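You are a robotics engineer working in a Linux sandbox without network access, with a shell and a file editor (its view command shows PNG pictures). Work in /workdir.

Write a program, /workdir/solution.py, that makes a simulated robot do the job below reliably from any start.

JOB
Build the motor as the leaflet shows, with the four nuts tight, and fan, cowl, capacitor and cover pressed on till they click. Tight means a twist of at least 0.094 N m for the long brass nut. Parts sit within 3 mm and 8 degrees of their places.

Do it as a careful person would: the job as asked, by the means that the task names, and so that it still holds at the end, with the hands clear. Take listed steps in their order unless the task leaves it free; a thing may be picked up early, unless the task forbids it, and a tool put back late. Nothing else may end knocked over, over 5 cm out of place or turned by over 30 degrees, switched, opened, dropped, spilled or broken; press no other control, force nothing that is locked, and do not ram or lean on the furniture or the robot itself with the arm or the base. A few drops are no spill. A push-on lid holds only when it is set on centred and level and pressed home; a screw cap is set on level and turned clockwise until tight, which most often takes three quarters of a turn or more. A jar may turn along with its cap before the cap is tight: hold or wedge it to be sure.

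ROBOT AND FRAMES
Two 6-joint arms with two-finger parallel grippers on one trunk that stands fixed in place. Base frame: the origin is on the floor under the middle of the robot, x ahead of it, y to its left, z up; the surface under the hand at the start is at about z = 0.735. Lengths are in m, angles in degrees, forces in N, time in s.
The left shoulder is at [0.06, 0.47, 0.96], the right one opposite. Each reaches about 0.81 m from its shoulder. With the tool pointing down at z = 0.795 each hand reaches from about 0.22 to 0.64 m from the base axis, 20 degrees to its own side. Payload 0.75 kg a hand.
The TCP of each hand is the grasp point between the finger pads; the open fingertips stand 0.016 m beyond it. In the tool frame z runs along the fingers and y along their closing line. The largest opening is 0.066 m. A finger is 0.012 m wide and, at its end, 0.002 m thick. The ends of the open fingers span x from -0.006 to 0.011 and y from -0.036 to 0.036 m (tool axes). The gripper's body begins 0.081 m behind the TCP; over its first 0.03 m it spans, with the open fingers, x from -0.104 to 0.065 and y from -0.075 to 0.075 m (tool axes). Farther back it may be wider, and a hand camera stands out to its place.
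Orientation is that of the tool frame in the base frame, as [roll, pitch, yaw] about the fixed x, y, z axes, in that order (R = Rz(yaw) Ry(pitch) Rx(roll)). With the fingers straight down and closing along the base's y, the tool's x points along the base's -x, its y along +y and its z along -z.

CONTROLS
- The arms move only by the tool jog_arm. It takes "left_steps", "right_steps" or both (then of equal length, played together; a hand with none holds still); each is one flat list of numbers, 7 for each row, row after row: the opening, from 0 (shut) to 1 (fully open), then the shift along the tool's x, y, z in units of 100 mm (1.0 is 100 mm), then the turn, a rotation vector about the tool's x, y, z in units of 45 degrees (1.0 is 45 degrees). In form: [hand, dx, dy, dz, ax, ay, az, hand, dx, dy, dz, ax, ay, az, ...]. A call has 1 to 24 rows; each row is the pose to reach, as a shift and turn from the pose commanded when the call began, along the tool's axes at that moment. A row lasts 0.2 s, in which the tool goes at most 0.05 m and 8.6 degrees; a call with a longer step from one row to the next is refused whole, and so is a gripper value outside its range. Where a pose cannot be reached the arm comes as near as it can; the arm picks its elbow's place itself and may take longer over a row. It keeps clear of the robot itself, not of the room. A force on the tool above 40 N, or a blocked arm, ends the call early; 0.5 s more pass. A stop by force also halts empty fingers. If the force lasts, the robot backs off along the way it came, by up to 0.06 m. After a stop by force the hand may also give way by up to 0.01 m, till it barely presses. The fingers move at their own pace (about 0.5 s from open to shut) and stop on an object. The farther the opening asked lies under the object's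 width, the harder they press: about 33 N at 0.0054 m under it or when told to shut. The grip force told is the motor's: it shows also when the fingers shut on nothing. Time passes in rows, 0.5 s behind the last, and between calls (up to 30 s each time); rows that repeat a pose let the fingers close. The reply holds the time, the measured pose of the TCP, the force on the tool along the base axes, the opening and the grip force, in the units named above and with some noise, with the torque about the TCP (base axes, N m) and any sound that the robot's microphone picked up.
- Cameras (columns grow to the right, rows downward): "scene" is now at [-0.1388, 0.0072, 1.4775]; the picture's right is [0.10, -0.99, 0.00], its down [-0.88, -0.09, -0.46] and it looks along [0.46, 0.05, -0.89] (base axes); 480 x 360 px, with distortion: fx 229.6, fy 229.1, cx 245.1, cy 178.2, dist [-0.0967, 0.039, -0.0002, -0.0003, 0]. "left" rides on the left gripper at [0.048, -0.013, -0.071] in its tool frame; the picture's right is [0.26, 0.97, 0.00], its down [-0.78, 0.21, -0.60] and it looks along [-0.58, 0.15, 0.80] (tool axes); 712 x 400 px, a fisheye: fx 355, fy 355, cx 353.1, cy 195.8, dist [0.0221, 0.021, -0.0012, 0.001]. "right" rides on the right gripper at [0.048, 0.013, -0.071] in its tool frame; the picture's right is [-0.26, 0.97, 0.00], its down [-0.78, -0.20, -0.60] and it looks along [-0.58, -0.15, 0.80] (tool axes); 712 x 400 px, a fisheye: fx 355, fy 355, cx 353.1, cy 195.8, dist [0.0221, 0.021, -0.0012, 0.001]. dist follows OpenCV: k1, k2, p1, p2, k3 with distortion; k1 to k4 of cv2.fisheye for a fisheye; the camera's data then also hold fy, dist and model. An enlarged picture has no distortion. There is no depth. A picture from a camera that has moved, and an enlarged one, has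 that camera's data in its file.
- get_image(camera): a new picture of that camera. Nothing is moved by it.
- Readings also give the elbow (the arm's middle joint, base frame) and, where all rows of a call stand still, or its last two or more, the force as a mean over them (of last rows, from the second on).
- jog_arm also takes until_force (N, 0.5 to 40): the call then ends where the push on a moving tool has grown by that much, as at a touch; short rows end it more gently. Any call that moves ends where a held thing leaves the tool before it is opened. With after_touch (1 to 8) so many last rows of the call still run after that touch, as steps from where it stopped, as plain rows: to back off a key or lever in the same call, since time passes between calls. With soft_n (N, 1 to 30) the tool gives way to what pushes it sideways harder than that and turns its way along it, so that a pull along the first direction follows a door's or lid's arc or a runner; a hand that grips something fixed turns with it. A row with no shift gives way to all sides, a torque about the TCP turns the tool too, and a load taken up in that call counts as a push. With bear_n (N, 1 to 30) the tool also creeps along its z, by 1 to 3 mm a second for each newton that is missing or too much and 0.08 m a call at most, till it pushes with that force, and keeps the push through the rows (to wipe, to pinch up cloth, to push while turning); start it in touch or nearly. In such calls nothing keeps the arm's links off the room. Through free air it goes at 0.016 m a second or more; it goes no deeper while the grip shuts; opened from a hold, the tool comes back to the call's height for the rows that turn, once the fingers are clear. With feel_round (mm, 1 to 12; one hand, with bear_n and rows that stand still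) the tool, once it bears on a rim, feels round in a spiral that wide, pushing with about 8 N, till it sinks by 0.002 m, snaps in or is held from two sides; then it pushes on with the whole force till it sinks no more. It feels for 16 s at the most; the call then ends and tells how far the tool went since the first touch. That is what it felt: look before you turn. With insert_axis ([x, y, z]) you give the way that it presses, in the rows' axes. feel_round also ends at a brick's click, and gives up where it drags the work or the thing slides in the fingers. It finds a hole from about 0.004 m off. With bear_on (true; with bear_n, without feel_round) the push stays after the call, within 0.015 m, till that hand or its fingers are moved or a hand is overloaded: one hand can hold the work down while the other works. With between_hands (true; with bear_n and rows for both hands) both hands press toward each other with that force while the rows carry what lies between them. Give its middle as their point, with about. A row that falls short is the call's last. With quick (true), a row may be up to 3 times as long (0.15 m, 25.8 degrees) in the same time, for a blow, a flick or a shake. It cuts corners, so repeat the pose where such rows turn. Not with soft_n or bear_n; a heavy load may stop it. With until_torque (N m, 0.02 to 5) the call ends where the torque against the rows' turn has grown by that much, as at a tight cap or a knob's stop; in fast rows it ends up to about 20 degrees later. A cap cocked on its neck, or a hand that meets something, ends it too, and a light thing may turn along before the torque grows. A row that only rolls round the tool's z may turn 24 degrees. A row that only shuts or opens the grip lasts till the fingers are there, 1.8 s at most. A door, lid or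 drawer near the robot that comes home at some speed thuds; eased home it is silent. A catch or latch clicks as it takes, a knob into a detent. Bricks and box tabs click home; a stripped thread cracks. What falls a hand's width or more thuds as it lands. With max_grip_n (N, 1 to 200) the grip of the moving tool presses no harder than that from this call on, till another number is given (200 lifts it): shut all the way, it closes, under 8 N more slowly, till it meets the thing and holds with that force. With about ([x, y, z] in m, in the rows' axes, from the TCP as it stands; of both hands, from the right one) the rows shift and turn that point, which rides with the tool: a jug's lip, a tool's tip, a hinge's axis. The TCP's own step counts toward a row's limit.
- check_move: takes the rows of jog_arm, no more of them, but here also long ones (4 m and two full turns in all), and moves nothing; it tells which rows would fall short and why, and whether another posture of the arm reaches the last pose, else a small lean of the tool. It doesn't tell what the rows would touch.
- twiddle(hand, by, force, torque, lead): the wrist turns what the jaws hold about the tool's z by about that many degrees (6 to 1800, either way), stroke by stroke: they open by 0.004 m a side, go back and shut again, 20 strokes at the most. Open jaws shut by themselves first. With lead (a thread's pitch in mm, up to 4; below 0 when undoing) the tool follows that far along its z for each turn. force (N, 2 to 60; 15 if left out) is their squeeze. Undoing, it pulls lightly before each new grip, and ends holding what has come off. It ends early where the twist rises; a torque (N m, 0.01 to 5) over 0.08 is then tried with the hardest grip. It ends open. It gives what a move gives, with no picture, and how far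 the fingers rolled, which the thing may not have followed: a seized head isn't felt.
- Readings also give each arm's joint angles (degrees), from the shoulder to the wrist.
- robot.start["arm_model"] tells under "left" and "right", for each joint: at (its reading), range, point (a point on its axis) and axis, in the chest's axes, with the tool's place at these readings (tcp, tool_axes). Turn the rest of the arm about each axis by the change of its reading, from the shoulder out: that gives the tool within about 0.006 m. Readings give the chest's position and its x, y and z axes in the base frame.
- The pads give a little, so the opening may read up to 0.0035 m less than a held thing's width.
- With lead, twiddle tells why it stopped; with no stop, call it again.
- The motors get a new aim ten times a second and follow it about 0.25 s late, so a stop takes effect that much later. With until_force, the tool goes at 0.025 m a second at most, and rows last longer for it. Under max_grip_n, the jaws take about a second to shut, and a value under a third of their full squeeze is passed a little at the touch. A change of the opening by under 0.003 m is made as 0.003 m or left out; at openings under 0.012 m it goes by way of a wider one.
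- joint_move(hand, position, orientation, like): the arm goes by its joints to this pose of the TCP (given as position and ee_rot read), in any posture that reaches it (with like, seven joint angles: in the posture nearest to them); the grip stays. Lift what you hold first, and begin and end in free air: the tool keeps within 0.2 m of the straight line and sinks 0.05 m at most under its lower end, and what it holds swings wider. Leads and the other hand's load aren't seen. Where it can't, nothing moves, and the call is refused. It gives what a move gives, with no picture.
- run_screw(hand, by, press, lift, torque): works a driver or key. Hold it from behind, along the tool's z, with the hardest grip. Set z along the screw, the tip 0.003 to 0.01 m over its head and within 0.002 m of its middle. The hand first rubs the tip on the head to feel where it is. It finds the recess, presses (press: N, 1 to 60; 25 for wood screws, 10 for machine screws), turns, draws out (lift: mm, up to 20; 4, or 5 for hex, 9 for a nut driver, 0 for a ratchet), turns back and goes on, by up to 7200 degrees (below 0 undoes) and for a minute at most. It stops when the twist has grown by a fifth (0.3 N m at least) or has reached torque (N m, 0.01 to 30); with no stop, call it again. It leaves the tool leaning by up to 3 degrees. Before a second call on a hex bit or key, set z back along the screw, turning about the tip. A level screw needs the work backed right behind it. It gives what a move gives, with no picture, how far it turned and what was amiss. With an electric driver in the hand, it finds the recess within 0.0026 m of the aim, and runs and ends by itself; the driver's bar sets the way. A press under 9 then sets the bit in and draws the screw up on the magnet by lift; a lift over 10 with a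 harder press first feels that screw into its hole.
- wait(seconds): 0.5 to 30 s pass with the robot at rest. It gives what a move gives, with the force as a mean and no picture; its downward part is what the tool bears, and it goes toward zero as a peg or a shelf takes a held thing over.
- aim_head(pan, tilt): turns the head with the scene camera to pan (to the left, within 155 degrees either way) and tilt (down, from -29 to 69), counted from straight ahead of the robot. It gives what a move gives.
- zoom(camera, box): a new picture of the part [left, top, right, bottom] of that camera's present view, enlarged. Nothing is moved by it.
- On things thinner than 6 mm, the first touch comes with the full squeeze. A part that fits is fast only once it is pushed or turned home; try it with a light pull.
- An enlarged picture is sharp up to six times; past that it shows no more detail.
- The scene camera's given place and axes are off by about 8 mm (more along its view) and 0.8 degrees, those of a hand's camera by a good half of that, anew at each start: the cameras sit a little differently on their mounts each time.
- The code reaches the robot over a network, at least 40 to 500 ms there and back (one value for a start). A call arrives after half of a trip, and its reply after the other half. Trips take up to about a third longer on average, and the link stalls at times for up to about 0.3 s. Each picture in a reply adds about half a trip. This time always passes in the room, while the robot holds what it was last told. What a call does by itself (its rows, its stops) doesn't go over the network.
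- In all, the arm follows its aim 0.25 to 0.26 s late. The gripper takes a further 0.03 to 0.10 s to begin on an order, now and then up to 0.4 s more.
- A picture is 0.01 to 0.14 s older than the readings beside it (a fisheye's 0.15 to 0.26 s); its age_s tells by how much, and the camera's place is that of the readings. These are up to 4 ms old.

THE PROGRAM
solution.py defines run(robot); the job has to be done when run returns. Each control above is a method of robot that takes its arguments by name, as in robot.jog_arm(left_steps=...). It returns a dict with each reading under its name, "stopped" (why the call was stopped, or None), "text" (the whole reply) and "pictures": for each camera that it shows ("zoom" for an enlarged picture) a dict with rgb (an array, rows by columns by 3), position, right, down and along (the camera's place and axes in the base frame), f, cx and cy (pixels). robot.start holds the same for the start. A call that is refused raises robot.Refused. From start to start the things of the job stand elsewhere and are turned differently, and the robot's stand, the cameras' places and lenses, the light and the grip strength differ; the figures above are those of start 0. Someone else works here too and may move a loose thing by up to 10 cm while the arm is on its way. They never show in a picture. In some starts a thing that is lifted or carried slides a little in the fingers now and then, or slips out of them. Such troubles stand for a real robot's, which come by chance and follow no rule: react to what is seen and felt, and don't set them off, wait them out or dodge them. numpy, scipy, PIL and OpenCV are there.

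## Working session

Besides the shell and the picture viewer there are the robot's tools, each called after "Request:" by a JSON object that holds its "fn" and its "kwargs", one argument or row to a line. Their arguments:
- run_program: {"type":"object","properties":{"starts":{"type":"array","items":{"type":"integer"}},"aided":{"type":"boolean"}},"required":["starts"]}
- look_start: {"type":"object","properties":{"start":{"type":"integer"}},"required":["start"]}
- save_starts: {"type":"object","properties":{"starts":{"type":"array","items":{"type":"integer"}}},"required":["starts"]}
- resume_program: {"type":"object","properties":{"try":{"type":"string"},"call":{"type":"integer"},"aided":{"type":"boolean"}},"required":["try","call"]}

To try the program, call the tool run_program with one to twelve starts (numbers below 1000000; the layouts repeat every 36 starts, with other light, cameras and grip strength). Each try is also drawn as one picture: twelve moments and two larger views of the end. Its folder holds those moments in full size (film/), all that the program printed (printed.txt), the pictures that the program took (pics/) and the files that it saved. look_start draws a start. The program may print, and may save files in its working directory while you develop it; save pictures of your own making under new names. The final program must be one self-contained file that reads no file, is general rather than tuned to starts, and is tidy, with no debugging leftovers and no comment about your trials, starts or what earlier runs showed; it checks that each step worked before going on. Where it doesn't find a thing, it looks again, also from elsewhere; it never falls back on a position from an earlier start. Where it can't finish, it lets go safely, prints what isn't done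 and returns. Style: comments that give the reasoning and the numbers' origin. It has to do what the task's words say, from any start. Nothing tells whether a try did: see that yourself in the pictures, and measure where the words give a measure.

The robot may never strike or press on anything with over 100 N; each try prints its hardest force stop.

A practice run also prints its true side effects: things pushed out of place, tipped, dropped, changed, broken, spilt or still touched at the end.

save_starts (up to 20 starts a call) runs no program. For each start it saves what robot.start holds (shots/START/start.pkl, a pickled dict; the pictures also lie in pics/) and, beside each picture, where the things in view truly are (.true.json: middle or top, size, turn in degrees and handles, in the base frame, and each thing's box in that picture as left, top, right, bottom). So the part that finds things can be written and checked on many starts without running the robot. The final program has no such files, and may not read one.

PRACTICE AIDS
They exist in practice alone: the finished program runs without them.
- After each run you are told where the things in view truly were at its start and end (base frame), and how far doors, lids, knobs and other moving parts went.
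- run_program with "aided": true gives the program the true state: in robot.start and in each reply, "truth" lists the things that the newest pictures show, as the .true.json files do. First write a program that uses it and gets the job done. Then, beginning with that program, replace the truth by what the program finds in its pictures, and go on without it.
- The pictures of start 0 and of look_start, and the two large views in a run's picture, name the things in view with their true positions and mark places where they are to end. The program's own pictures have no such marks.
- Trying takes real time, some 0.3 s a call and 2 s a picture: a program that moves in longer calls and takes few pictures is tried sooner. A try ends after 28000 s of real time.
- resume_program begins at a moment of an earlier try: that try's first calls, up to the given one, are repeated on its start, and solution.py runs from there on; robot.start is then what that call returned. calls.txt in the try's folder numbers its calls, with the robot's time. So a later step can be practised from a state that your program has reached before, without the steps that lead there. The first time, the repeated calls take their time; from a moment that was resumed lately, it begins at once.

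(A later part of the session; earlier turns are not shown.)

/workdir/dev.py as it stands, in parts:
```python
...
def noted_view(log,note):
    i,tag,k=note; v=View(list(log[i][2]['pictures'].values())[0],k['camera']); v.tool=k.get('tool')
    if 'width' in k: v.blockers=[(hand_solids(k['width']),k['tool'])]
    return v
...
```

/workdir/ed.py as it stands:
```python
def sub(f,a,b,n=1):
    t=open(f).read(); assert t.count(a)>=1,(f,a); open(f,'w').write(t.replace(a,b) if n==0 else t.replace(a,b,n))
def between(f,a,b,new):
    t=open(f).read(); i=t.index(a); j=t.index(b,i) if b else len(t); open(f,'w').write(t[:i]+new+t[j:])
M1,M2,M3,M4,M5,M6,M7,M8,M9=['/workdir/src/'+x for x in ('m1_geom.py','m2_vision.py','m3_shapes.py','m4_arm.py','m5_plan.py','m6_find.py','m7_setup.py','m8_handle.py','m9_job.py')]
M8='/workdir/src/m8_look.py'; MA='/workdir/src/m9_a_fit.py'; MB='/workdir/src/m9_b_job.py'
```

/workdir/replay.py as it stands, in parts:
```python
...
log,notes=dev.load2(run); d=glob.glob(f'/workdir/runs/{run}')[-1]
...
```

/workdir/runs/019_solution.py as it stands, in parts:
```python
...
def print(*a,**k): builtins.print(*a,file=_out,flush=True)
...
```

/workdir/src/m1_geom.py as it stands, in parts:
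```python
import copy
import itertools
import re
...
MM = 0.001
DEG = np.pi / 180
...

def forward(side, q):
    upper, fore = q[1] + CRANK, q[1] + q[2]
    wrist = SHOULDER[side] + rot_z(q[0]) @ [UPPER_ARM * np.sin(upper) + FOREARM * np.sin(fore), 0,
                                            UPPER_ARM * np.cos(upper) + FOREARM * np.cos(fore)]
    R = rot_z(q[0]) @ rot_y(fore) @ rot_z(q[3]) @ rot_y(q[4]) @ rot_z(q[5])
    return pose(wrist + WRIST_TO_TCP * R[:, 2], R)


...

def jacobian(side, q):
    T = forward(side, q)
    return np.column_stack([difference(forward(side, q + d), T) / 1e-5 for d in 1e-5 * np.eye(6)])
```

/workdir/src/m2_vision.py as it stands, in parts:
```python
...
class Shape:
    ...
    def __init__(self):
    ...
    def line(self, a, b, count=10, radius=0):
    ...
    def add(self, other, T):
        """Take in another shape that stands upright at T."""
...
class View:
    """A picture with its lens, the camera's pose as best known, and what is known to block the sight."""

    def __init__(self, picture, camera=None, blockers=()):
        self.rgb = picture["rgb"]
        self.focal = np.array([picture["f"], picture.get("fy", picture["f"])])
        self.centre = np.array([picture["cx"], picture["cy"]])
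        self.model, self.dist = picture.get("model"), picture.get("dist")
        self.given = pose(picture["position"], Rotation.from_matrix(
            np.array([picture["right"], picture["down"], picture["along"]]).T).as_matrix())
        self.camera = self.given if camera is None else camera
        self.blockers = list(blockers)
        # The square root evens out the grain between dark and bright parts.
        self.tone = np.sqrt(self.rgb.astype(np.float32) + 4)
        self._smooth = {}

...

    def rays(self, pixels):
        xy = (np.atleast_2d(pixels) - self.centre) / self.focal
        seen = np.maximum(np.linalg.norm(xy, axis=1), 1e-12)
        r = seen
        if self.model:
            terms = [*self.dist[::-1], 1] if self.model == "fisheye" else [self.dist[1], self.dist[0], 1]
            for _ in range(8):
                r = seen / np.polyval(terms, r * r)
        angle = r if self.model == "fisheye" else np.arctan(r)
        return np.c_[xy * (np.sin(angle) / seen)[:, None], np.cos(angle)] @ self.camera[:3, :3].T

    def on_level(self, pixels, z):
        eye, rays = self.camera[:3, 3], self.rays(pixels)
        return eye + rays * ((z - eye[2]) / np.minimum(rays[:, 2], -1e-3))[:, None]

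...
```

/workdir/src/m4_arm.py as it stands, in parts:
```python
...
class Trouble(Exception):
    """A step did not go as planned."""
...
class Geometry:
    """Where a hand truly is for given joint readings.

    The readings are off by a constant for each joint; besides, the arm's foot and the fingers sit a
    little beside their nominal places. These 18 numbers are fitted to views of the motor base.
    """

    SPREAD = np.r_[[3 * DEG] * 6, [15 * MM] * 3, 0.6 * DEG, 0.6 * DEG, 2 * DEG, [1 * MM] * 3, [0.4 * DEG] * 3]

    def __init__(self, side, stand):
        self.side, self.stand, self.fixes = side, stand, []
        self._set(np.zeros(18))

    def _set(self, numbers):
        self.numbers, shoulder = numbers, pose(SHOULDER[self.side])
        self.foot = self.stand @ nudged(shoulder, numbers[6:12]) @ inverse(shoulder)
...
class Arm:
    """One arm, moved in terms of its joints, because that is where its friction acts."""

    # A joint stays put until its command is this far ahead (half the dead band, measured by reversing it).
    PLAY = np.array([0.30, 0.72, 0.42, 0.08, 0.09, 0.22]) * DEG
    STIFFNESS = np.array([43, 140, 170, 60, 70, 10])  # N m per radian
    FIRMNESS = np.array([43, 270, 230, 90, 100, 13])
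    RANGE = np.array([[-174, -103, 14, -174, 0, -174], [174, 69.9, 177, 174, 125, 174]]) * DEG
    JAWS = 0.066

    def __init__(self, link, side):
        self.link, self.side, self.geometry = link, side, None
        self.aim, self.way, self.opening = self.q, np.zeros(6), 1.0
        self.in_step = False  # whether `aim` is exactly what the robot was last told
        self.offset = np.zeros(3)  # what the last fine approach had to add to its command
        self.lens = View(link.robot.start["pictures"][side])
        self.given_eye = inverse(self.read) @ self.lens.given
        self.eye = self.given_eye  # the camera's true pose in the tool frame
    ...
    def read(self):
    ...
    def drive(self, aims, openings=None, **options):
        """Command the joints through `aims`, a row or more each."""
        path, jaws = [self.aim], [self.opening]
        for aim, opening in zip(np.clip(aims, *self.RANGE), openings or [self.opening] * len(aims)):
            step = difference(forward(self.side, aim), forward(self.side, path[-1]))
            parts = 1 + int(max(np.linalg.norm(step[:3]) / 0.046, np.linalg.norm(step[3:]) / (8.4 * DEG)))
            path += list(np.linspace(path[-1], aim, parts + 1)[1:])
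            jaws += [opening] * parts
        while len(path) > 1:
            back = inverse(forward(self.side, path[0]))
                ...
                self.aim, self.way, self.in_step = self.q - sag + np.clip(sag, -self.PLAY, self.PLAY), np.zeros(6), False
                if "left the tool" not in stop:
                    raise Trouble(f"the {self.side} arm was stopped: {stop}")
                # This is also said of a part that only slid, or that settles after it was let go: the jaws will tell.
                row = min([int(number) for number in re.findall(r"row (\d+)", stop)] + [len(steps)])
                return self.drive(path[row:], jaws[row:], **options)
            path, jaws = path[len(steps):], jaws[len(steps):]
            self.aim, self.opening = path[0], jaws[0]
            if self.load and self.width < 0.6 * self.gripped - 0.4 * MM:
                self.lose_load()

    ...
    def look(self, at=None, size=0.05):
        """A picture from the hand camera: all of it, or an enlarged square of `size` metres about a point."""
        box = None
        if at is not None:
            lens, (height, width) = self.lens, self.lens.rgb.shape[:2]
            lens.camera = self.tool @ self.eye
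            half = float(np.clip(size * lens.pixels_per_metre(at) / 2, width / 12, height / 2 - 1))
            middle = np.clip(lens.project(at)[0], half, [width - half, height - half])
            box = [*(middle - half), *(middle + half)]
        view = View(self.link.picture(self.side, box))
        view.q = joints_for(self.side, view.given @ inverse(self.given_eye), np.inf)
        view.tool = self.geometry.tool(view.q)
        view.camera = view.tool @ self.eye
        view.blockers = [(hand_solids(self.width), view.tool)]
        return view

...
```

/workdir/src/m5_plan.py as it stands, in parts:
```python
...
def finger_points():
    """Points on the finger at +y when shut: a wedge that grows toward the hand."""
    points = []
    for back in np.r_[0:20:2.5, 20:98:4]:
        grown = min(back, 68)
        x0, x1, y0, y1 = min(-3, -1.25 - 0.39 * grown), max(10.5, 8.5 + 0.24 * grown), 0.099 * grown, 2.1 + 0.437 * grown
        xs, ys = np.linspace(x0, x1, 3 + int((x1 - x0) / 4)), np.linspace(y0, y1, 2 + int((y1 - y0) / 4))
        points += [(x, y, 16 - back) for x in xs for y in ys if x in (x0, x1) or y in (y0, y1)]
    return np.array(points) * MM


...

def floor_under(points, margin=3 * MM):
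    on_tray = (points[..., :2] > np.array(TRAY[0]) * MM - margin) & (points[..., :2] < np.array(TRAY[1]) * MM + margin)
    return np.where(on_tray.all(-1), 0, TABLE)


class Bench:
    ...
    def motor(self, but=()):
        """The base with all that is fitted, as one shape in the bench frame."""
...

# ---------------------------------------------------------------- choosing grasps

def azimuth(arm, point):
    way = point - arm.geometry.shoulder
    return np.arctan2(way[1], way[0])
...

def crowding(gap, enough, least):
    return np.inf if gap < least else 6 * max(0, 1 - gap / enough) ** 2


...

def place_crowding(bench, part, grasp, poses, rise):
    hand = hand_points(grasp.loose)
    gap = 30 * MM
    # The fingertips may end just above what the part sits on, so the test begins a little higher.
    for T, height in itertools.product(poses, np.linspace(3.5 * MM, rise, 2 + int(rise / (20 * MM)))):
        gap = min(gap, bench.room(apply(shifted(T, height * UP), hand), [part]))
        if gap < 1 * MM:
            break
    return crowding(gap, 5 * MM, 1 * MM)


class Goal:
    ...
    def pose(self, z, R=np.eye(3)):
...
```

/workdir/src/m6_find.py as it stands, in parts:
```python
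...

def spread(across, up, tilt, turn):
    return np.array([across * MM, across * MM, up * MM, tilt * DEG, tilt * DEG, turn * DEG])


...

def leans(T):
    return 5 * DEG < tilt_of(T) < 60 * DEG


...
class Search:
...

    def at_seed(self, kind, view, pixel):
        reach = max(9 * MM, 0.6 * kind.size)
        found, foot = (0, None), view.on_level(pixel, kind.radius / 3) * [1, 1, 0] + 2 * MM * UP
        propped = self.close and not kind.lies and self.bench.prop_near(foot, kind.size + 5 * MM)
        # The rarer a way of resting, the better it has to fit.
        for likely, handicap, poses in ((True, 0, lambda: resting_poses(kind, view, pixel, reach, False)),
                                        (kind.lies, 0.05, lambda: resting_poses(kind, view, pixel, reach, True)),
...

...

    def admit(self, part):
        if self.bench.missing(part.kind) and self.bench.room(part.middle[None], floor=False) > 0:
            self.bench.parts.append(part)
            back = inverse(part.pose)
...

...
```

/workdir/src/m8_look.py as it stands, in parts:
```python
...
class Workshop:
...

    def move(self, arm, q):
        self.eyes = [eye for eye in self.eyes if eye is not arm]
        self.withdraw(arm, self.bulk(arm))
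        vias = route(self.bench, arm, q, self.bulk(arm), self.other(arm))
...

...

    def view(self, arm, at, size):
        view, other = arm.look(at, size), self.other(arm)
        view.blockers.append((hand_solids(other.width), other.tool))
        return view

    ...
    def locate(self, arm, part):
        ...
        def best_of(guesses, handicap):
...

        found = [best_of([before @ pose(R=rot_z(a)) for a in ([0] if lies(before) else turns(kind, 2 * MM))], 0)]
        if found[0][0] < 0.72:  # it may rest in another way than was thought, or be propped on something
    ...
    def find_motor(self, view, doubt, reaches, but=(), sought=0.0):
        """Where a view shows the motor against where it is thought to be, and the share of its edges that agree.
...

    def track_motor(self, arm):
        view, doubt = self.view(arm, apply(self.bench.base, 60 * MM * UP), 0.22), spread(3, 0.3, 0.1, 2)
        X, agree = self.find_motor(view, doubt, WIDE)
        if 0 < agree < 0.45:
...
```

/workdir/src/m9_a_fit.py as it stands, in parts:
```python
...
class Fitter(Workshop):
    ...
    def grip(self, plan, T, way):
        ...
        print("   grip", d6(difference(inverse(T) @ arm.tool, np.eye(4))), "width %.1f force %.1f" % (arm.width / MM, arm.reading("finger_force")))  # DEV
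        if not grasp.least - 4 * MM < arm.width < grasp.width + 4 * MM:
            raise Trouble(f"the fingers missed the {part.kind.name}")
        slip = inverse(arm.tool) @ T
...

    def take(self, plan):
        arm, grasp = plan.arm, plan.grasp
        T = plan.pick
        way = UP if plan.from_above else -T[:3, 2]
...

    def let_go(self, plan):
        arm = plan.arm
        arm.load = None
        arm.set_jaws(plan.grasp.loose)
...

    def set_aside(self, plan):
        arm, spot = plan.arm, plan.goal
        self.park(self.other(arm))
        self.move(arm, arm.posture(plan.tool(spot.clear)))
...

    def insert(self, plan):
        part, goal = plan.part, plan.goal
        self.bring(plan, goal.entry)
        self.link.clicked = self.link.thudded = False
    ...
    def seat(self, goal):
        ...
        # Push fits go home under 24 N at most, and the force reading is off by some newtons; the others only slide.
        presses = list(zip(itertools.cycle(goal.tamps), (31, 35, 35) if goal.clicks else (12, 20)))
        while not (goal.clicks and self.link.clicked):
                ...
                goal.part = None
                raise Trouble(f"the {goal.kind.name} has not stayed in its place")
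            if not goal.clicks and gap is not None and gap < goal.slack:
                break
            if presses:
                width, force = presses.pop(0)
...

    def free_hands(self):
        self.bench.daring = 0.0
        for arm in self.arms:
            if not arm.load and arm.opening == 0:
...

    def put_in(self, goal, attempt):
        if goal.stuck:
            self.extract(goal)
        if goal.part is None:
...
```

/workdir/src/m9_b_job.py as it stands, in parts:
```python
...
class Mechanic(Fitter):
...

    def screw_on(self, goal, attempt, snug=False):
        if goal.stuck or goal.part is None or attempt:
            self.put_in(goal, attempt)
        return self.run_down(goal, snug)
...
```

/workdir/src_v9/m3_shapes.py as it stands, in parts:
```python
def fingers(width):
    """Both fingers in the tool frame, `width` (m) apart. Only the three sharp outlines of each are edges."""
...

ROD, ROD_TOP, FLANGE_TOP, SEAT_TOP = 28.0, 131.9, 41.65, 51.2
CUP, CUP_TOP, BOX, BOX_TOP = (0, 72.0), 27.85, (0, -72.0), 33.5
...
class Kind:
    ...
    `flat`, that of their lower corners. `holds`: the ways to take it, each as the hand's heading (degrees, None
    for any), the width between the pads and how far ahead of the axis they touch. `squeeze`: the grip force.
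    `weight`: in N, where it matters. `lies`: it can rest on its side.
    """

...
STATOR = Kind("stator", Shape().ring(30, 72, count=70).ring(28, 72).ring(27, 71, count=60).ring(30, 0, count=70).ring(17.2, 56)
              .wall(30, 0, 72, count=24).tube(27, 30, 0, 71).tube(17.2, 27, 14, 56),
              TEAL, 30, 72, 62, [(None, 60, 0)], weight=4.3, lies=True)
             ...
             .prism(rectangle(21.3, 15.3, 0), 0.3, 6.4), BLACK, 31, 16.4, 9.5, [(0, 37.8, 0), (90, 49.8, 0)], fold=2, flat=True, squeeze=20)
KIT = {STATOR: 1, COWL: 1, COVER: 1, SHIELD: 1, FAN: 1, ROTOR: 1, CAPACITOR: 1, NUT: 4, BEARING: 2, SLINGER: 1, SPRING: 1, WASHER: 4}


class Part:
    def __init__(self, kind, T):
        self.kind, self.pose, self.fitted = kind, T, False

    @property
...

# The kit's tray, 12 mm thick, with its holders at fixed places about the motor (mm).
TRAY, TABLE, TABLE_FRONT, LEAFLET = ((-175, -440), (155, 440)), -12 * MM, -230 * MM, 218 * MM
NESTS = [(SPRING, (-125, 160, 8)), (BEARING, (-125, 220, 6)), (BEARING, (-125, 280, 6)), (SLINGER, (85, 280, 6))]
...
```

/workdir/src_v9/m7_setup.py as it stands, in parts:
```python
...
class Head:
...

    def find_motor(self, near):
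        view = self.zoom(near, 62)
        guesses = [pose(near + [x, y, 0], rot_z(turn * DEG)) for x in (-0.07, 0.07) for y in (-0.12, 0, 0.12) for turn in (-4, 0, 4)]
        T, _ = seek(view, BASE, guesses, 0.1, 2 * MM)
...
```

```bash
cd /workdir && cat > tmp/e.py <<'EOF'
from ed import *
# ---- behaviour
sub(MA,'''        presses = list(zip(itertools.cycle(goal.tamps), (31, 35, 35) if goal.clicks else (12, 20)))''','''        presses = list(zip(itertools.cycle(goal.tamps), (31, 35, 35, 35, 35) if goal.clicks else (12, 20)))''')
sub(MA,'''                raise Trouble(f"the {goal.kind.name} has not stayed in its place")
''','''                raise Trouble(f"the {goal.kind.name} has not stayed in its place")
            if doubtful:  # the search has taken the hands away, so this look is from elsewhere
                gap = self.gap(goal)
''')
# ---- comments
sub(M1,'import copy\n','''"""Builds the small motor of the leaflet, with both arms.

The arms' readings are off by millimetres and degrees, far more than the parts' fits allow. So everything is measured
against the motor base, by fitting models of the things' edges to the pictures:

1. The head camera finds the base and the loose parts; each hand's camera calibrates its arm on the base.
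2. For each step of the leaflet a grasp and a way are planned, if need be by way of a free spot on the tray.
3. The part is sighted in the fingers from two sides, lowered, and checked in its place by sight, feel or its click.
4. After a mishap the hands get clear, the bench is searched anew and the step is tried again.

Lengths are in metres, angles in radians and forces in newtons, unless a docstring names other units.
"""

import copy
''')
sub(M1,'''def forward(side, q):
''','''def forward(side, q):
    """The tool's pose for the joint angles q: waist, shoulder, elbow, forearm roll, wrist pitch and spin."""
''')
sub(M1,'''def jacobian(side, q):
''','''def jacobian(side, q):
    """The tool's shift and turn for each joint's turn."""
''')
sub(M2,'''    def __init__(self, picture, camera=None, blockers=()):''','''    def __init__(self, picture):''')
sub(M2,'''        self.camera = self.given if camera is None else camera
        self.blockers = list(blockers)
''','''        self.camera, self.blockers = self.given, []
''')
sub('/workdir/dev.py',"v=View(list(log[i][2]['pictures'].values())[0],k['camera']);","v=View(list(log[i][2]['pictures'].values())[0]); v.camera=k['camera'];")
sub(M2,'''    def rays(self, pixels):
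''','''    def rays(self, pixels):
        """The lines of sight through pixels; the distortion is undone by iteration."""
''')
sub(M2,'''    def on_level(self, pixels, z):
''','''    def on_level(self, pixels, z):
        """The points at the height z that show at these pixels."""
''')
sub(M3,'def fingers(width):','''# ---------------------------------------------------------------- the hand, the kit and its tray
# All sizes (mm) and colours are measured on enlarged pictures of the things. A model has only the edges that show well.

def fingers(width):''')
sub(M3,'''ROD, ROD_TOP, FLANGE_TOP, SEAT_TOP =''','''# On the motor base: the tie rods' offset in x and y, the heights of their tips, of the flange and of the bearing seat;
# the place and height of the capacitor's cup and of the terminal box.
ROD, ROD_TOP, FLANGE_TOP, SEAT_TOP =''')
sub(M3,'''    for any), the width between the pads and how far ahead of the axis they touch. `squeeze`: the grip force.
    `weight`: in N, where it matters. `lies`: it can rest on its side.
''','''    for any), the width between the pads and how far ahead of the axis they touch. `squeeze`: the grip force, less
    for thin and hollow parts. `weight`: as the force reading gives it, where it matters. `lies`: it can rest on its
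    side. Sizes are given in mm.
''')
sub(M3,'''KIT = {STATOR: 1,''','''# How many there are of each, the big ones first.
KIT = {STATOR: 1,''')
sub(M3,'''# The kit's tray, 12 mm thick, with its holders at fixed places about the motor (mm).
''','''# The kit's tray, 12 mm thick, with the motor base in its middle: its corners (mm), the table's top and front edge, and
# the leaflet's foot. The holders for the rings and the rotor are part of the tray; what is on them has to be seen.
''')
sub(M3,'''class Part:
''','''class Part:
    """A part as far as it is known: its kind, its pose and whether it is on the motor."""

''')
sub(M4,'''    SPREAD = np.r_[''','''    # How far each may be off: the joints' zeros, the foot's shift and turn, the fingers' shift and turn.
    SPREAD = np.r_[''')
sub(M4,'''    STIFFNESS = np.array([43, 140, 170, 60, 70, 10])  # N m per radian
    FIRMNESS = np.array([43, 270, 230, 90, 100, 13])
    RANGE = np.array([[-174, -103, 14, -174, 0, -174], [174, 69.9, 177, 174, 125, 174]]) * DEG
    JAWS = 0.066
''','''    # N m per radian, from the readings of force and of the joints' give: under a load, and when pressing on something.
    STIFFNESS = np.array([43, 140, 170, 60, 70, 10])
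    FIRMNESS = np.array([43, 270, 230, 90, 100, 13])
    # Just inside the ranges that robot.start["arm_model"] gives.
    RANGE = np.array([[-174, -103, 14, -174, 0, -174], [174, 69.9, 177, 174, 125, 174]]) * DEG
    JAWS = 0.066  # the largest opening
''')
sub(M4,'''        """Command the joints through `aims`, a row or more each."""''','''        """Command the joints through `aims`, in rows that keep under jog_arm's limits of 0.05 m and 8.6 degrees."""''')
sub(M4,'''            if self.load and self.width < 0.6 * self.gripped - 0.4 * MM:
''','''            if self.load and self.width < 0.6 * self.gripped - 0.4 * MM:  # the jaws have closed on nothing
''')
sub(M4,'''        if at is not None:
            lens,''','''        if at is not None:  # enlarged six times at most, as a picture stays sharp no farther
            lens,''')
sub(M5,'''    """Points on the finger at +y when shut: a wedge that grows toward the hand."""''','''    """Points on the finger at +y when shut: a wedge that grows toward the hand, some 2 mm larger than it looks."""''')
sub(M5,'''def floor_under(points, margin=3 * MM):
''','''def floor_under(points, margin=3 * MM):
    """The height of the tray or else of the table under points; the tray counts as larger by `margin`."""
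''')
sub(M5,'''# ---------------------------------------------------------------- choosing grasps
''','''# ---------------------------------------------------------------- choosing grasps
# Choices are compared by a cost without a unit: 1 is about as bad as a lean of the hand by 30 degrees, and 8 about as
# bad as setting a part down and taking it anew.
''')
sub(M5,'''def crowding(gap, enough, least):
''','''def crowding(gap, enough, least):
    """The cost of passing something by a gap."""
''')
sub(M5,'''def place_crowding(bench, part, grasp, poses, rise):
''','''def place_crowding(bench, part, grasp, poses, rise):
    """The cost of letting a part go with the tool at these poses, and of rising from there."""
''')
sub(M6,'''def spread(across, up, tilt, turn):
''','''def spread(across, up, tilt, turn):
    """Standard deviations of a pose, given in mm and degrees."""
''')
sub(M6,'''def leans(T):
''','''def leans(T):
    """Is a part at T propped up on something, neither upright nor on its side?"""
''')
sub(M6,'''    def at_seed(self, kind, view, pixel):
''','''    def at_seed(self, kind, view, pixel):
        """The likeliest pose of a part that shows at a pixel, as its score and the pose."""
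''')
sub(M6,'''    def admit(self, part):
''','''    def admit(self, part):
        """Add a part to the bench, unless its kind is complete or its place is taken."""
''')
sub(M7,'''    def find_motor(self, near):
''','''    def find_motor(self, near):
        """Seek the motor base about a point of the robot's frame; returns whether most of the kit's edges then agree."""
''')
sub(M8,'''    def move(self, arm, q):
''','''    def move(self, arm, q):
        """Take an arm to the joint angles q by a clear way."""
''')
sub(M8,'''    def view(self, arm, at, size):
''','''    def view(self, arm, at, size):
        """An enlarged picture from a hand's camera, in which the other hand may hide things."""
''')
sub(M8,'''    def track_motor(self, arm):
''','''    def track_motor(self, arm):
        """Follow the motor where it has crept to; shifts under 0.8 mm are as likely the arm's own error."""
''')
sub(M8,'''        found = [best_of([before @''','''        # A part in good sight has over 0.7 of its edges where its model has them, and a wrong pose seldom 0.4.
        found = [best_of([before @''')
sub(MA,'''    def take(self, plan):
''','''    def take(self, plan):
        """Grip a loose part and lift it out."""
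''')
sub(MA,'''        if not grasp.least - 4 * MM < arm.width < grasp.width + 4 * MM:
''','''        if not grasp.least - 4 * MM < arm.width < grasp.width + 4 * MM:  # the pads give by up to 3.5 mm
''')
sub(MA,'''    def let_go(self, plan):
''','''    def let_go(self, plan):
        """Open the jaws just enough, and rise."""
''')
sub(MA,'''    def set_aside(self, plan):
''','''    def set_aside(self, plan):
        """Set the load down on a free spot."""
''')
sub(MA,'''    def insert(self, plan):
''','''    def insert(self, plan):
        """Carry the load to its place, lower it in and let it go."""
''')
sub(MA,'''    def free_hands(self):
''','''    def free_hands(self):
        """Open the jaws that hold no load, and draw both hands out of the work."""
''')
sub(MA,'''    def put_in(self, goal, attempt):
''','''    def put_in(self, goal, attempt):
        """Get a part home at a goal, from whatever state an earlier attempt has left."""
''')
sub(MB,'''    def screw_on(self, goal, attempt, snug=False):
''','''    def screw_on(self, goal, attempt, snug=False):
        """Set a nut on its rod, unless it is there, and run it down; returns how many strokes that took."""
''')
EOF
PYTHONPATH=. python3 tmp/e.py && cat > wrapl.py <<'EOF'
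"""Wraps lines over the limit at the outermost possible place inside brackets."""
import glob,io,tokenize,ast,sys
LIM=120
def once(text,skip):
    lines=text.split('\n'); stack=[]; cands={}; comments={}
    toks=list(tokenize.generate_tokens(io.StringIO(text).readline)); inf=0
    for i,t in enumerate(toks):
        nm=tokenize.tok_name[t.type]
        if nm=='FSTRING_START': inf+=1
        if nm=='FSTRING_END': inf-=1; continue
        if inf: continue
        if t.type==tokenize.COMMENT: comments[t.start[0]]=t.start[1]
        if t.type==tokenize.OP and t.string in '([{': stack.append(t.end[1]); continue
        if t.type==tokenize.OP and t.string in ')]}': stack.pop(); continue
        if not stack: continue
        rank={'for':0,'if':1,'else':1,'or':2,'and':3,'+':5,'-':5,'<':4,'>':4,'@':6,'*':6,'/':6,'&':4}.get(t.string)
        if rank is not None and t.line[t.start[1]-1]==' ' and t.line[t.end[1]]==' ' and t.line[:t.start[1]].strip(): cands.setdefault(t.start[0],[]).append((len(stack),rank,t.start[1],stack[-1]))
        if t.string==',' and toks[i+1].type not in (tokenize.NL,tokenize.COMMENT): cands.setdefault(t.start[0],[]).append((len(stack),0.5,t.end[1]+1,stack[-1]))
    for n,l in enumerate(lines,1):
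        if len(l)>LIM and '# DEV' not in l and l not in skip:
            skip.add(l)
            if n in comments: continue
            ok=[(d,r,-c,c,ind) for d,r,c,ind in cands.get(n,[]) if c<=LIM and ind+len(l)-c<=LIM and c-ind>8]
            if ok:
                *_,c,ind=min(ok); lines[n-1:n]=[l[:c].rstrip(),' '*ind+l[c:]]; print(lines[n-1]); print(lines[n]); return '\n'.join(lines)
    return None
for f in sorted(glob.glob('src/m*.py')):
    t=t0=open(f).read(); skip=set()
    while True:
        u=once(t,skip)
        if u is None: break
        t=u
    assert ast.dump(ast.parse(t))==ast.dump(ast.parse(t0))
    if len(sys.argv)>1: open(f,'w').write(t)
    for l in t.split('\n'):
        if len(l)>LIM and '# DEV' not in l: print('LONG',f[4:6],l,file=sys.stderr)
EOF
python3 wrapl.py 2>tmp/long.txt; echo; cat tmp/long.txt
```

```text
        self.edges = np.vstack([self.edges,
                                np.c_[apply(T, other.edges[:, :3]), other.edges[:, 3:6] @ R.T, other.edges[:, 6]]])
            if (least < np.array([x + outer, y + outer, high])
                + beyond).all() and (most > np.array([x - outer, y - outer, low]) - beyond).all():
    shape, h = Shape().prism(rectangle(28, 75, 0), -111, -81).prism(rectangle(38, 24, 0, (-66, 0)), -135,
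                                                                    -84), width / 2
    shape = Shape().ring(3.75, 127, count=20).ring(5, 125.8, count=20).wall(5, 88, 125, count=20).wall(5, 2, 32,
                                                                                                       count=12)
    shape.ring(6.9, 85.6, count=20).ring(8.4, 82, count=20).ring(14.25, 81.8).ring(14.4, 38.7).wall(15.4, 44, 77,
                                                                                                    count=16)
        shape.ring(8, 16, (x, y), 20).ring(3.55, 16, (x, y), 14).ring(8, 10.3, (x, y), 20).tube(3.55, 8, 10.3, 16,
                                                                                                (x, y))
        shape.line(R @ [24.8, 0, 2], R @ [24.8, 0, 12.4], 3).prism(np.array(rectangle(7.9, 0.9, 0, (16.9, 0))) @ R.T,
                                                                   0, 12.4)
    def __init__(self, name, shape, colour, radius, height, grip, holds, fold=0, flat=False, squeeze=200, weight=0.0,
                 lies=False):
BEARING = Kind("bearing",
               Shape().ring(12.75, 8, count=50).ring(11.05, 8, count=50).ring(7.07, 8).ring(5.85, 8, count=30)
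               .ring(5.15, 7.25, count=30).ring(12.9, 0.6, count=50).wall(12.9, 1, 7.5, count=5).tube(5.15, 12.9, 0.6,
                                                                                                      7.9),
STATOR = Kind("stator",
              Shape().ring(30, 72, count=70).ring(28, 72).ring(27, 71, count=60).ring(30, 0, count=70).ring(17.2, 56)
SLINGER = Kind("slinger ring",
               Shape().ring(10, 5, count=50).ring(5.9, 5, count=30).ring(5.05, 4.3, count=30).ring(10, 0.1, count=50)
               .wall(10, 0, 5, count=3).tube(5.05, 10, 0.1, 5), ORANGE, 10, 5, 1.5, [(None, 20, 0)], flat=True,
               squeeze=12)
             .prism(rectangle(21.3, 15.3, 0), 0.3, 6.4), BLACK, 31, 16.4, 9.5, [(0, 37.8, 0), (90, 49.8, 0)], fold=2,
             flat=True, squeeze=20)
KIT = {STATOR: 1, COWL: 1, COVER: 1, SHIELD: 1, FAN: 1, ROTOR: 1, CAPACITOR: 1, NUT: 4, BEARING: 2, SLINGER: 1,
       SPRING: 1, WASHER: 4}
            numbers = numbers - np.linalg.solve(J.T @ J + np.diag(self.SPREAD ** -2),
                                                J.T @ now + numbers / self.SPREAD ** 2)
        return pose(self.reading("position"),
                    Rotation.from_euler("xyz", self.reading("ee_rot"), degrees=True).as_matrix())
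        self.link.call("joint_move", hand=self.side, position=T[:3, 3].tolist(),
                       like=list(self.reading("joint angles")),
            rows = [float(x) for opening, step in zip(jaws[1:], steps)
                    for x in (opening, *step[:3] / 0.1, *step[3:] / (45 * DEG))]
                self.aim, self.way, self.in_step = self.q - sag + np.clip(sag, -self.PLAY,
                                                                          self.PLAY), np.zeros(6), False
        slants = [way + 0.11 * (aside * (1 if (apply(self.tool, point) - target) @ aside > 0 else -1) + k * across)
                  for k in (0, 1, -1)]
        T, agree = fit(items, T, np.repeat([10 * MM, 0.4 * DEG], 3), np.array([2, 1.5, 1, 0.6, 0.4, 0.4]) * MM,
                       np.eye(4))
        x0, x1, y0, y1 = min(-3, -1.25 - 0.39 * grown), max(10.5, 8.5
                                                            + 0.24 * grown), 0.099 * grown, 2.1 + 0.437 * grown
                         box_points((-104, -24, -135), (-28, 24, -84), 10),
                         box_points((-35, -35, -230), (35, 35, -111), 18)])
        self.fixed = [(BASE, self.base), (FIXTURES, np.eye(4)),
                      (Shape().prism(rectangle(300, 900, 0, (-107, 0)), 770, 848), stand),
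                or any(shape.distance(apply(inverse(T), points), 2 * reach).min() < reach
                       for shape, T in self.solids() + self.fixed[1:2]))
        self.style, self.shaky = (lean, width, ahead, height,
                                  skew), ahead != 0 or abs(lean) > 61 * DEG and kind.weight > 3
            twists = [pose(R=rot_z(angle * DEG))
                      for angle in (range(-20, 21, 10) if kind is COVER else range(-25, 31, 5))]
            holds = [(None, width * np.cos(angle), -width / 2 * np.sin(angle)) for _, width, _ in holds
                     for angle in np.array([0, 5, 10]) * DEG]
                cost += makeshift * (1 + (3 * abs(yaw_of(twist)) if twist[2, 2] > 0 else 0)
                                     + (30 * -ahead / width if heading is None else 0))
                    yield Grasp(kind, turn, lean, width * MM, ahead * MM, height, twist, cost + abs(np.sin(2 * skew)),
                                skew)
        return max(crowding(bench.room(apply(X, hand), [part], floor=False), 10 * MM, 2.5 * MM) + strain(arm, [X])
                   for X in poses)
                    and clear(shift * gone / far + (3 if weight else 15) * MM * UP
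                              for gone in np.arange(20 * MM, far + MM, 10 * MM))
    def __init__(self, site, kind, at, clear, entry, release, home, within=0.9, caught=None, slack=1.2, fold=0,
                 tamps=(),
        most = min(0.6 * np.arctan(min(self.kind.radius, 30 * MM) / (self.kind.height / 2)),
                   30 * DEG) * (self.kind is not NUT)
        tips = [(0, np.pi / 2), (0, -np.pi / 2)] if self.lying else [(3 * share ** 2, share * most)
                                                                     for share in {0, 0.5, 1} if most or not share]
            options.append((cost + 3 * (not can_lift(arm, arm.geometry.joints(above), part.kind.weight, 0.05)), R,
                            there))
            best = cheapest([best, Plan(cost + np.linalg.norm(drag) / (60 * MM), part, goal, arm, grasp, R, from_above,
                                        drag)])
    room = np.minimum(room, np.minimum(grid[:, :2] - np.array(TRAY[0]) * MM,
                                       np.array(TRAY[1]) * MM - grid[:, :2]).min(1) + 10 * MM)
    forearm = apply(tool, [0, 0, -WRIST_TO_TCP]) - np.linspace(0, FOREARM,
                                                               12)[:, None] * (rot_z(q[0]) @ rot_y(q[1] + q[2]) @ UP)
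            needed = min(15 * MM, *(room - 1 * MM + 0.15 * np.linalg.norm(P - end, axis=1).max()
                                    for room, end in zip(ends_room, ends)))
        return q - [0, by / reach, 0, 0, 0, 0] if can_lift(arm, q, arm.load.kind.weight if arm.load else 0,
                                                           0.05) else None
            steps = [arm.geometry.joints(shifted(tool(q), chance.uniform([-0.06, -0.06, 0], [0.03, 0.06, 0.06])))
                     for q in (start, goal)]
    for turn, steep, far in itertools.product(np.arange(-75, 76, 15) * DEG, np.arange(20, 71, 10) * DEG,
                                              (0.15, 0.19, 0.24, 0.31)):
            if keep_off is None or apart(arm_balls(arm, q), keep_off) > 55 * MM and passes(arm, rest_joints(arm.side),
                                                                                           q, keep_off):
        poses += [set_down(kind, tipped(tilt * DEG, beyond.argmax() * np.pi / 2) @ R, at, TABLE)
                  for tilt in (14, 22, 30) for R in attitudes]
    return fit([(view, kind.shape)], T, doubt_for(kind, T, spread(4, 3, 6, 8) if leans(T) else spread(4, 0.3, 0.4, 8)),
               reaches)
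    like = np.exp(-((light[..., 0] - light[..., 1] - red) ** 2 + (light[..., 2] - light[..., 1] - blue) ** 2)
                  / (2 * tolerance ** 2))
    slid = [T for T in slide(view, kind, guesses, reach, np.clip(kind.size / 15, 0.7 * MM, 2 * MM))
            if leans(T) or rests(kind, T)]
                for row, column in np.argwhere((mass == cv2.dilate(mass, np.ones((5, 5))))
                                               & (mass > kind.colour[3] / 5)):
        guesses = [pose(near + [x, y, 0], rot_z(turn * DEG)) for x in (-0.07, 0.07) for y in (-0.12, 0, 0.12)
                   for turn in (-4, 0, 4)]
    T, agree = fit([(view, BASE)], T, np.repeat([30 * MM, 5 * DEG], 3),
                   np.array([6, 5, 4, 3, 2, 1.5, 1, 0.7, 0.5]) * MM)
        nested = [part for part in nested
                  if all(np.linalg.norm(part.middle - other.middle) > 8 * MM for other in believed)]
                elif bench.missing(target.kind) and all(np.linalg.norm(target.middle - part.middle) > 8 * MM
                                                        for part in bench.parts):
            rocked = [pose(T[:3, 3], tipped(tilt * DEG, toward * DEG) @ T[:3, :3]) for tilt in (2.5, 4)
                      for toward in range(0, 360, 45)]
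        view.blockers = hands + [(part.kind.shape, part.pose)
                                 for part in self.bench.parts if not part.fitted or part in but]
            turned = [self.bench.base @ pose(R=rot_z(turn * DEG)) @ inverse(self.bench.base)
                      for turn in range(-12, 13, 3)]
        if np.linalg.norm(apply(arm.tool, grasp.pad) - apply(T, grasp.pad)
                          - 40 * MM * way) > 15 * MM or arm.tool[:3, 1] @ T[:3, 1] < 0.98:
            T, agree = self.measure(part, views, doubt, [T] + [seek(view, kind.shape, swung, 10 * MM, 0.6 * MM,
                                                                    level=False)[0] for view in views])
            if course is not None and now - floor > 0.6 * MM and np.linalg.norm((plan.trail[-1]
                                                                                 - course)[:2]) > 1.4 * MM:
        guesses = [goal.pose(z, R @ rot_z(spin))
                   for z in np.linspace(goal.home, top, 2 + int((top - goal.home) / (2.5 * MM)))
            guesses = [goal.site @ pose((goal.release + z * MM) * UP, tipped(tilt * DEG, toward * DEG) @ rot_z(spin))
                       for z in (-1, 2)
            astray = self.height(plan) < goal.home - 3 * MM or np.linalg.norm((apply(arm.tool, pad)
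                                                                               - apply(T, pad))[:2]) > 5 * MM
            done.part.pose = done.pose(z, done.plan.R if done.fold
                                       else rot_z(yaw_of(inverse(done.site) @ done.part.pose)))
                tight = self.stroke(plan, z, -2 * MM * UP if starting else pull - LEAD * UP,
                                    4 if near or stalled else 1)
        ("washers",
         [Goal(site, WASHER, rod, 160, 131.9, 129.8, 119.5, within=0.6, caught=131.2, slack=2, tamps=[8.5], gently=True)

LONG m3     shape = Shape().ring(25, 1.5, count=60).ring(9, 13.1, count=30).ring(8.05, 14.1, count=30).tube(0, 25, 0, 1.5).tube(0, 9, 0, 13.1)
LONG m4         """Pass through T shifted by each of `stations` (mm) along `way`; the first is where the hand is meant to be now."""
LONG m4         """Measure how the camera sits on the hand, from the fingers' outlines at two openings; returns whether they showed."""
LONG m5     return q is not None and (q >= LIMITS[0]).all() and (q <= LIMITS[1]).all() and q[4] <= LIMITS[1, 4] + 32 * DEG * np.cos(q[5])
LONG m5                 leans, heights, skews = np.arange(50, 131, 10), np.linspace(0.25, 0.75, 5) * kind.height, np.arange(-75, 91, 15) * DEG
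LONG m5         if not within_limits(q) or np.linalg.norm((T[:3, 3] - arm.geometry.shoulder)[:2]) < 0.16:  # or it would meet its own arm
LONG m5     `gently`: it is eased in by sight, not by feel. `jams`: the tilt (degrees) from which a press on its middle is no use.
LONG m5         self.turned, self.trim = 0, 0.0  # at a nut: how many rows of a stroke are done, and the height added to the command
LONG m5         if strain(arm, [plan.tool(0), plan.tool(25 * MM)]) < np.inf and place_crowding(bench, part, grasp, [plan.tool(0)], 25 * MM) < np.inf:
LONG m5     """Joint angles to swing through, so that `points` (tool frame) get to `goal` well clear of the bench and the `other` arm."""
LONG m5     `keep_off`: balls to stay away from, also on the way from rest. `beside`: another eye, from whose line of sight this one is to differ.
LONG m7         """Seek the motor base about a point of the robot's frame; returns whether most of the kit's edges then agree."""
LONG m8         """Bring the free hand's camera to see a part from another side than the arm's own, clear of the arm at these poses."""
LONG m9         """Where to take the load, as it truly sits in the fingers: where it was to go if possible, else to a free spot."""
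LONG m9         """Take the hand to a little above where it has its part at the height z, and the other hand's camera to watch."""
LONG m9             if np.linalg.norm((part.pose - goal.pose(0))[:2, 3]) > 1.5 * MM or part.kind is BEARING and tilt_of(part.pose) > 5 * DEG:
LONG m9         """Has the part of this kind that was just fitted left its place? Then its double has to turn up on the bench."""
LONG m9         """Take a new grip on the nut at the height z and turn it on, while the hand goes by `shift`; returns whether it resisted.
```

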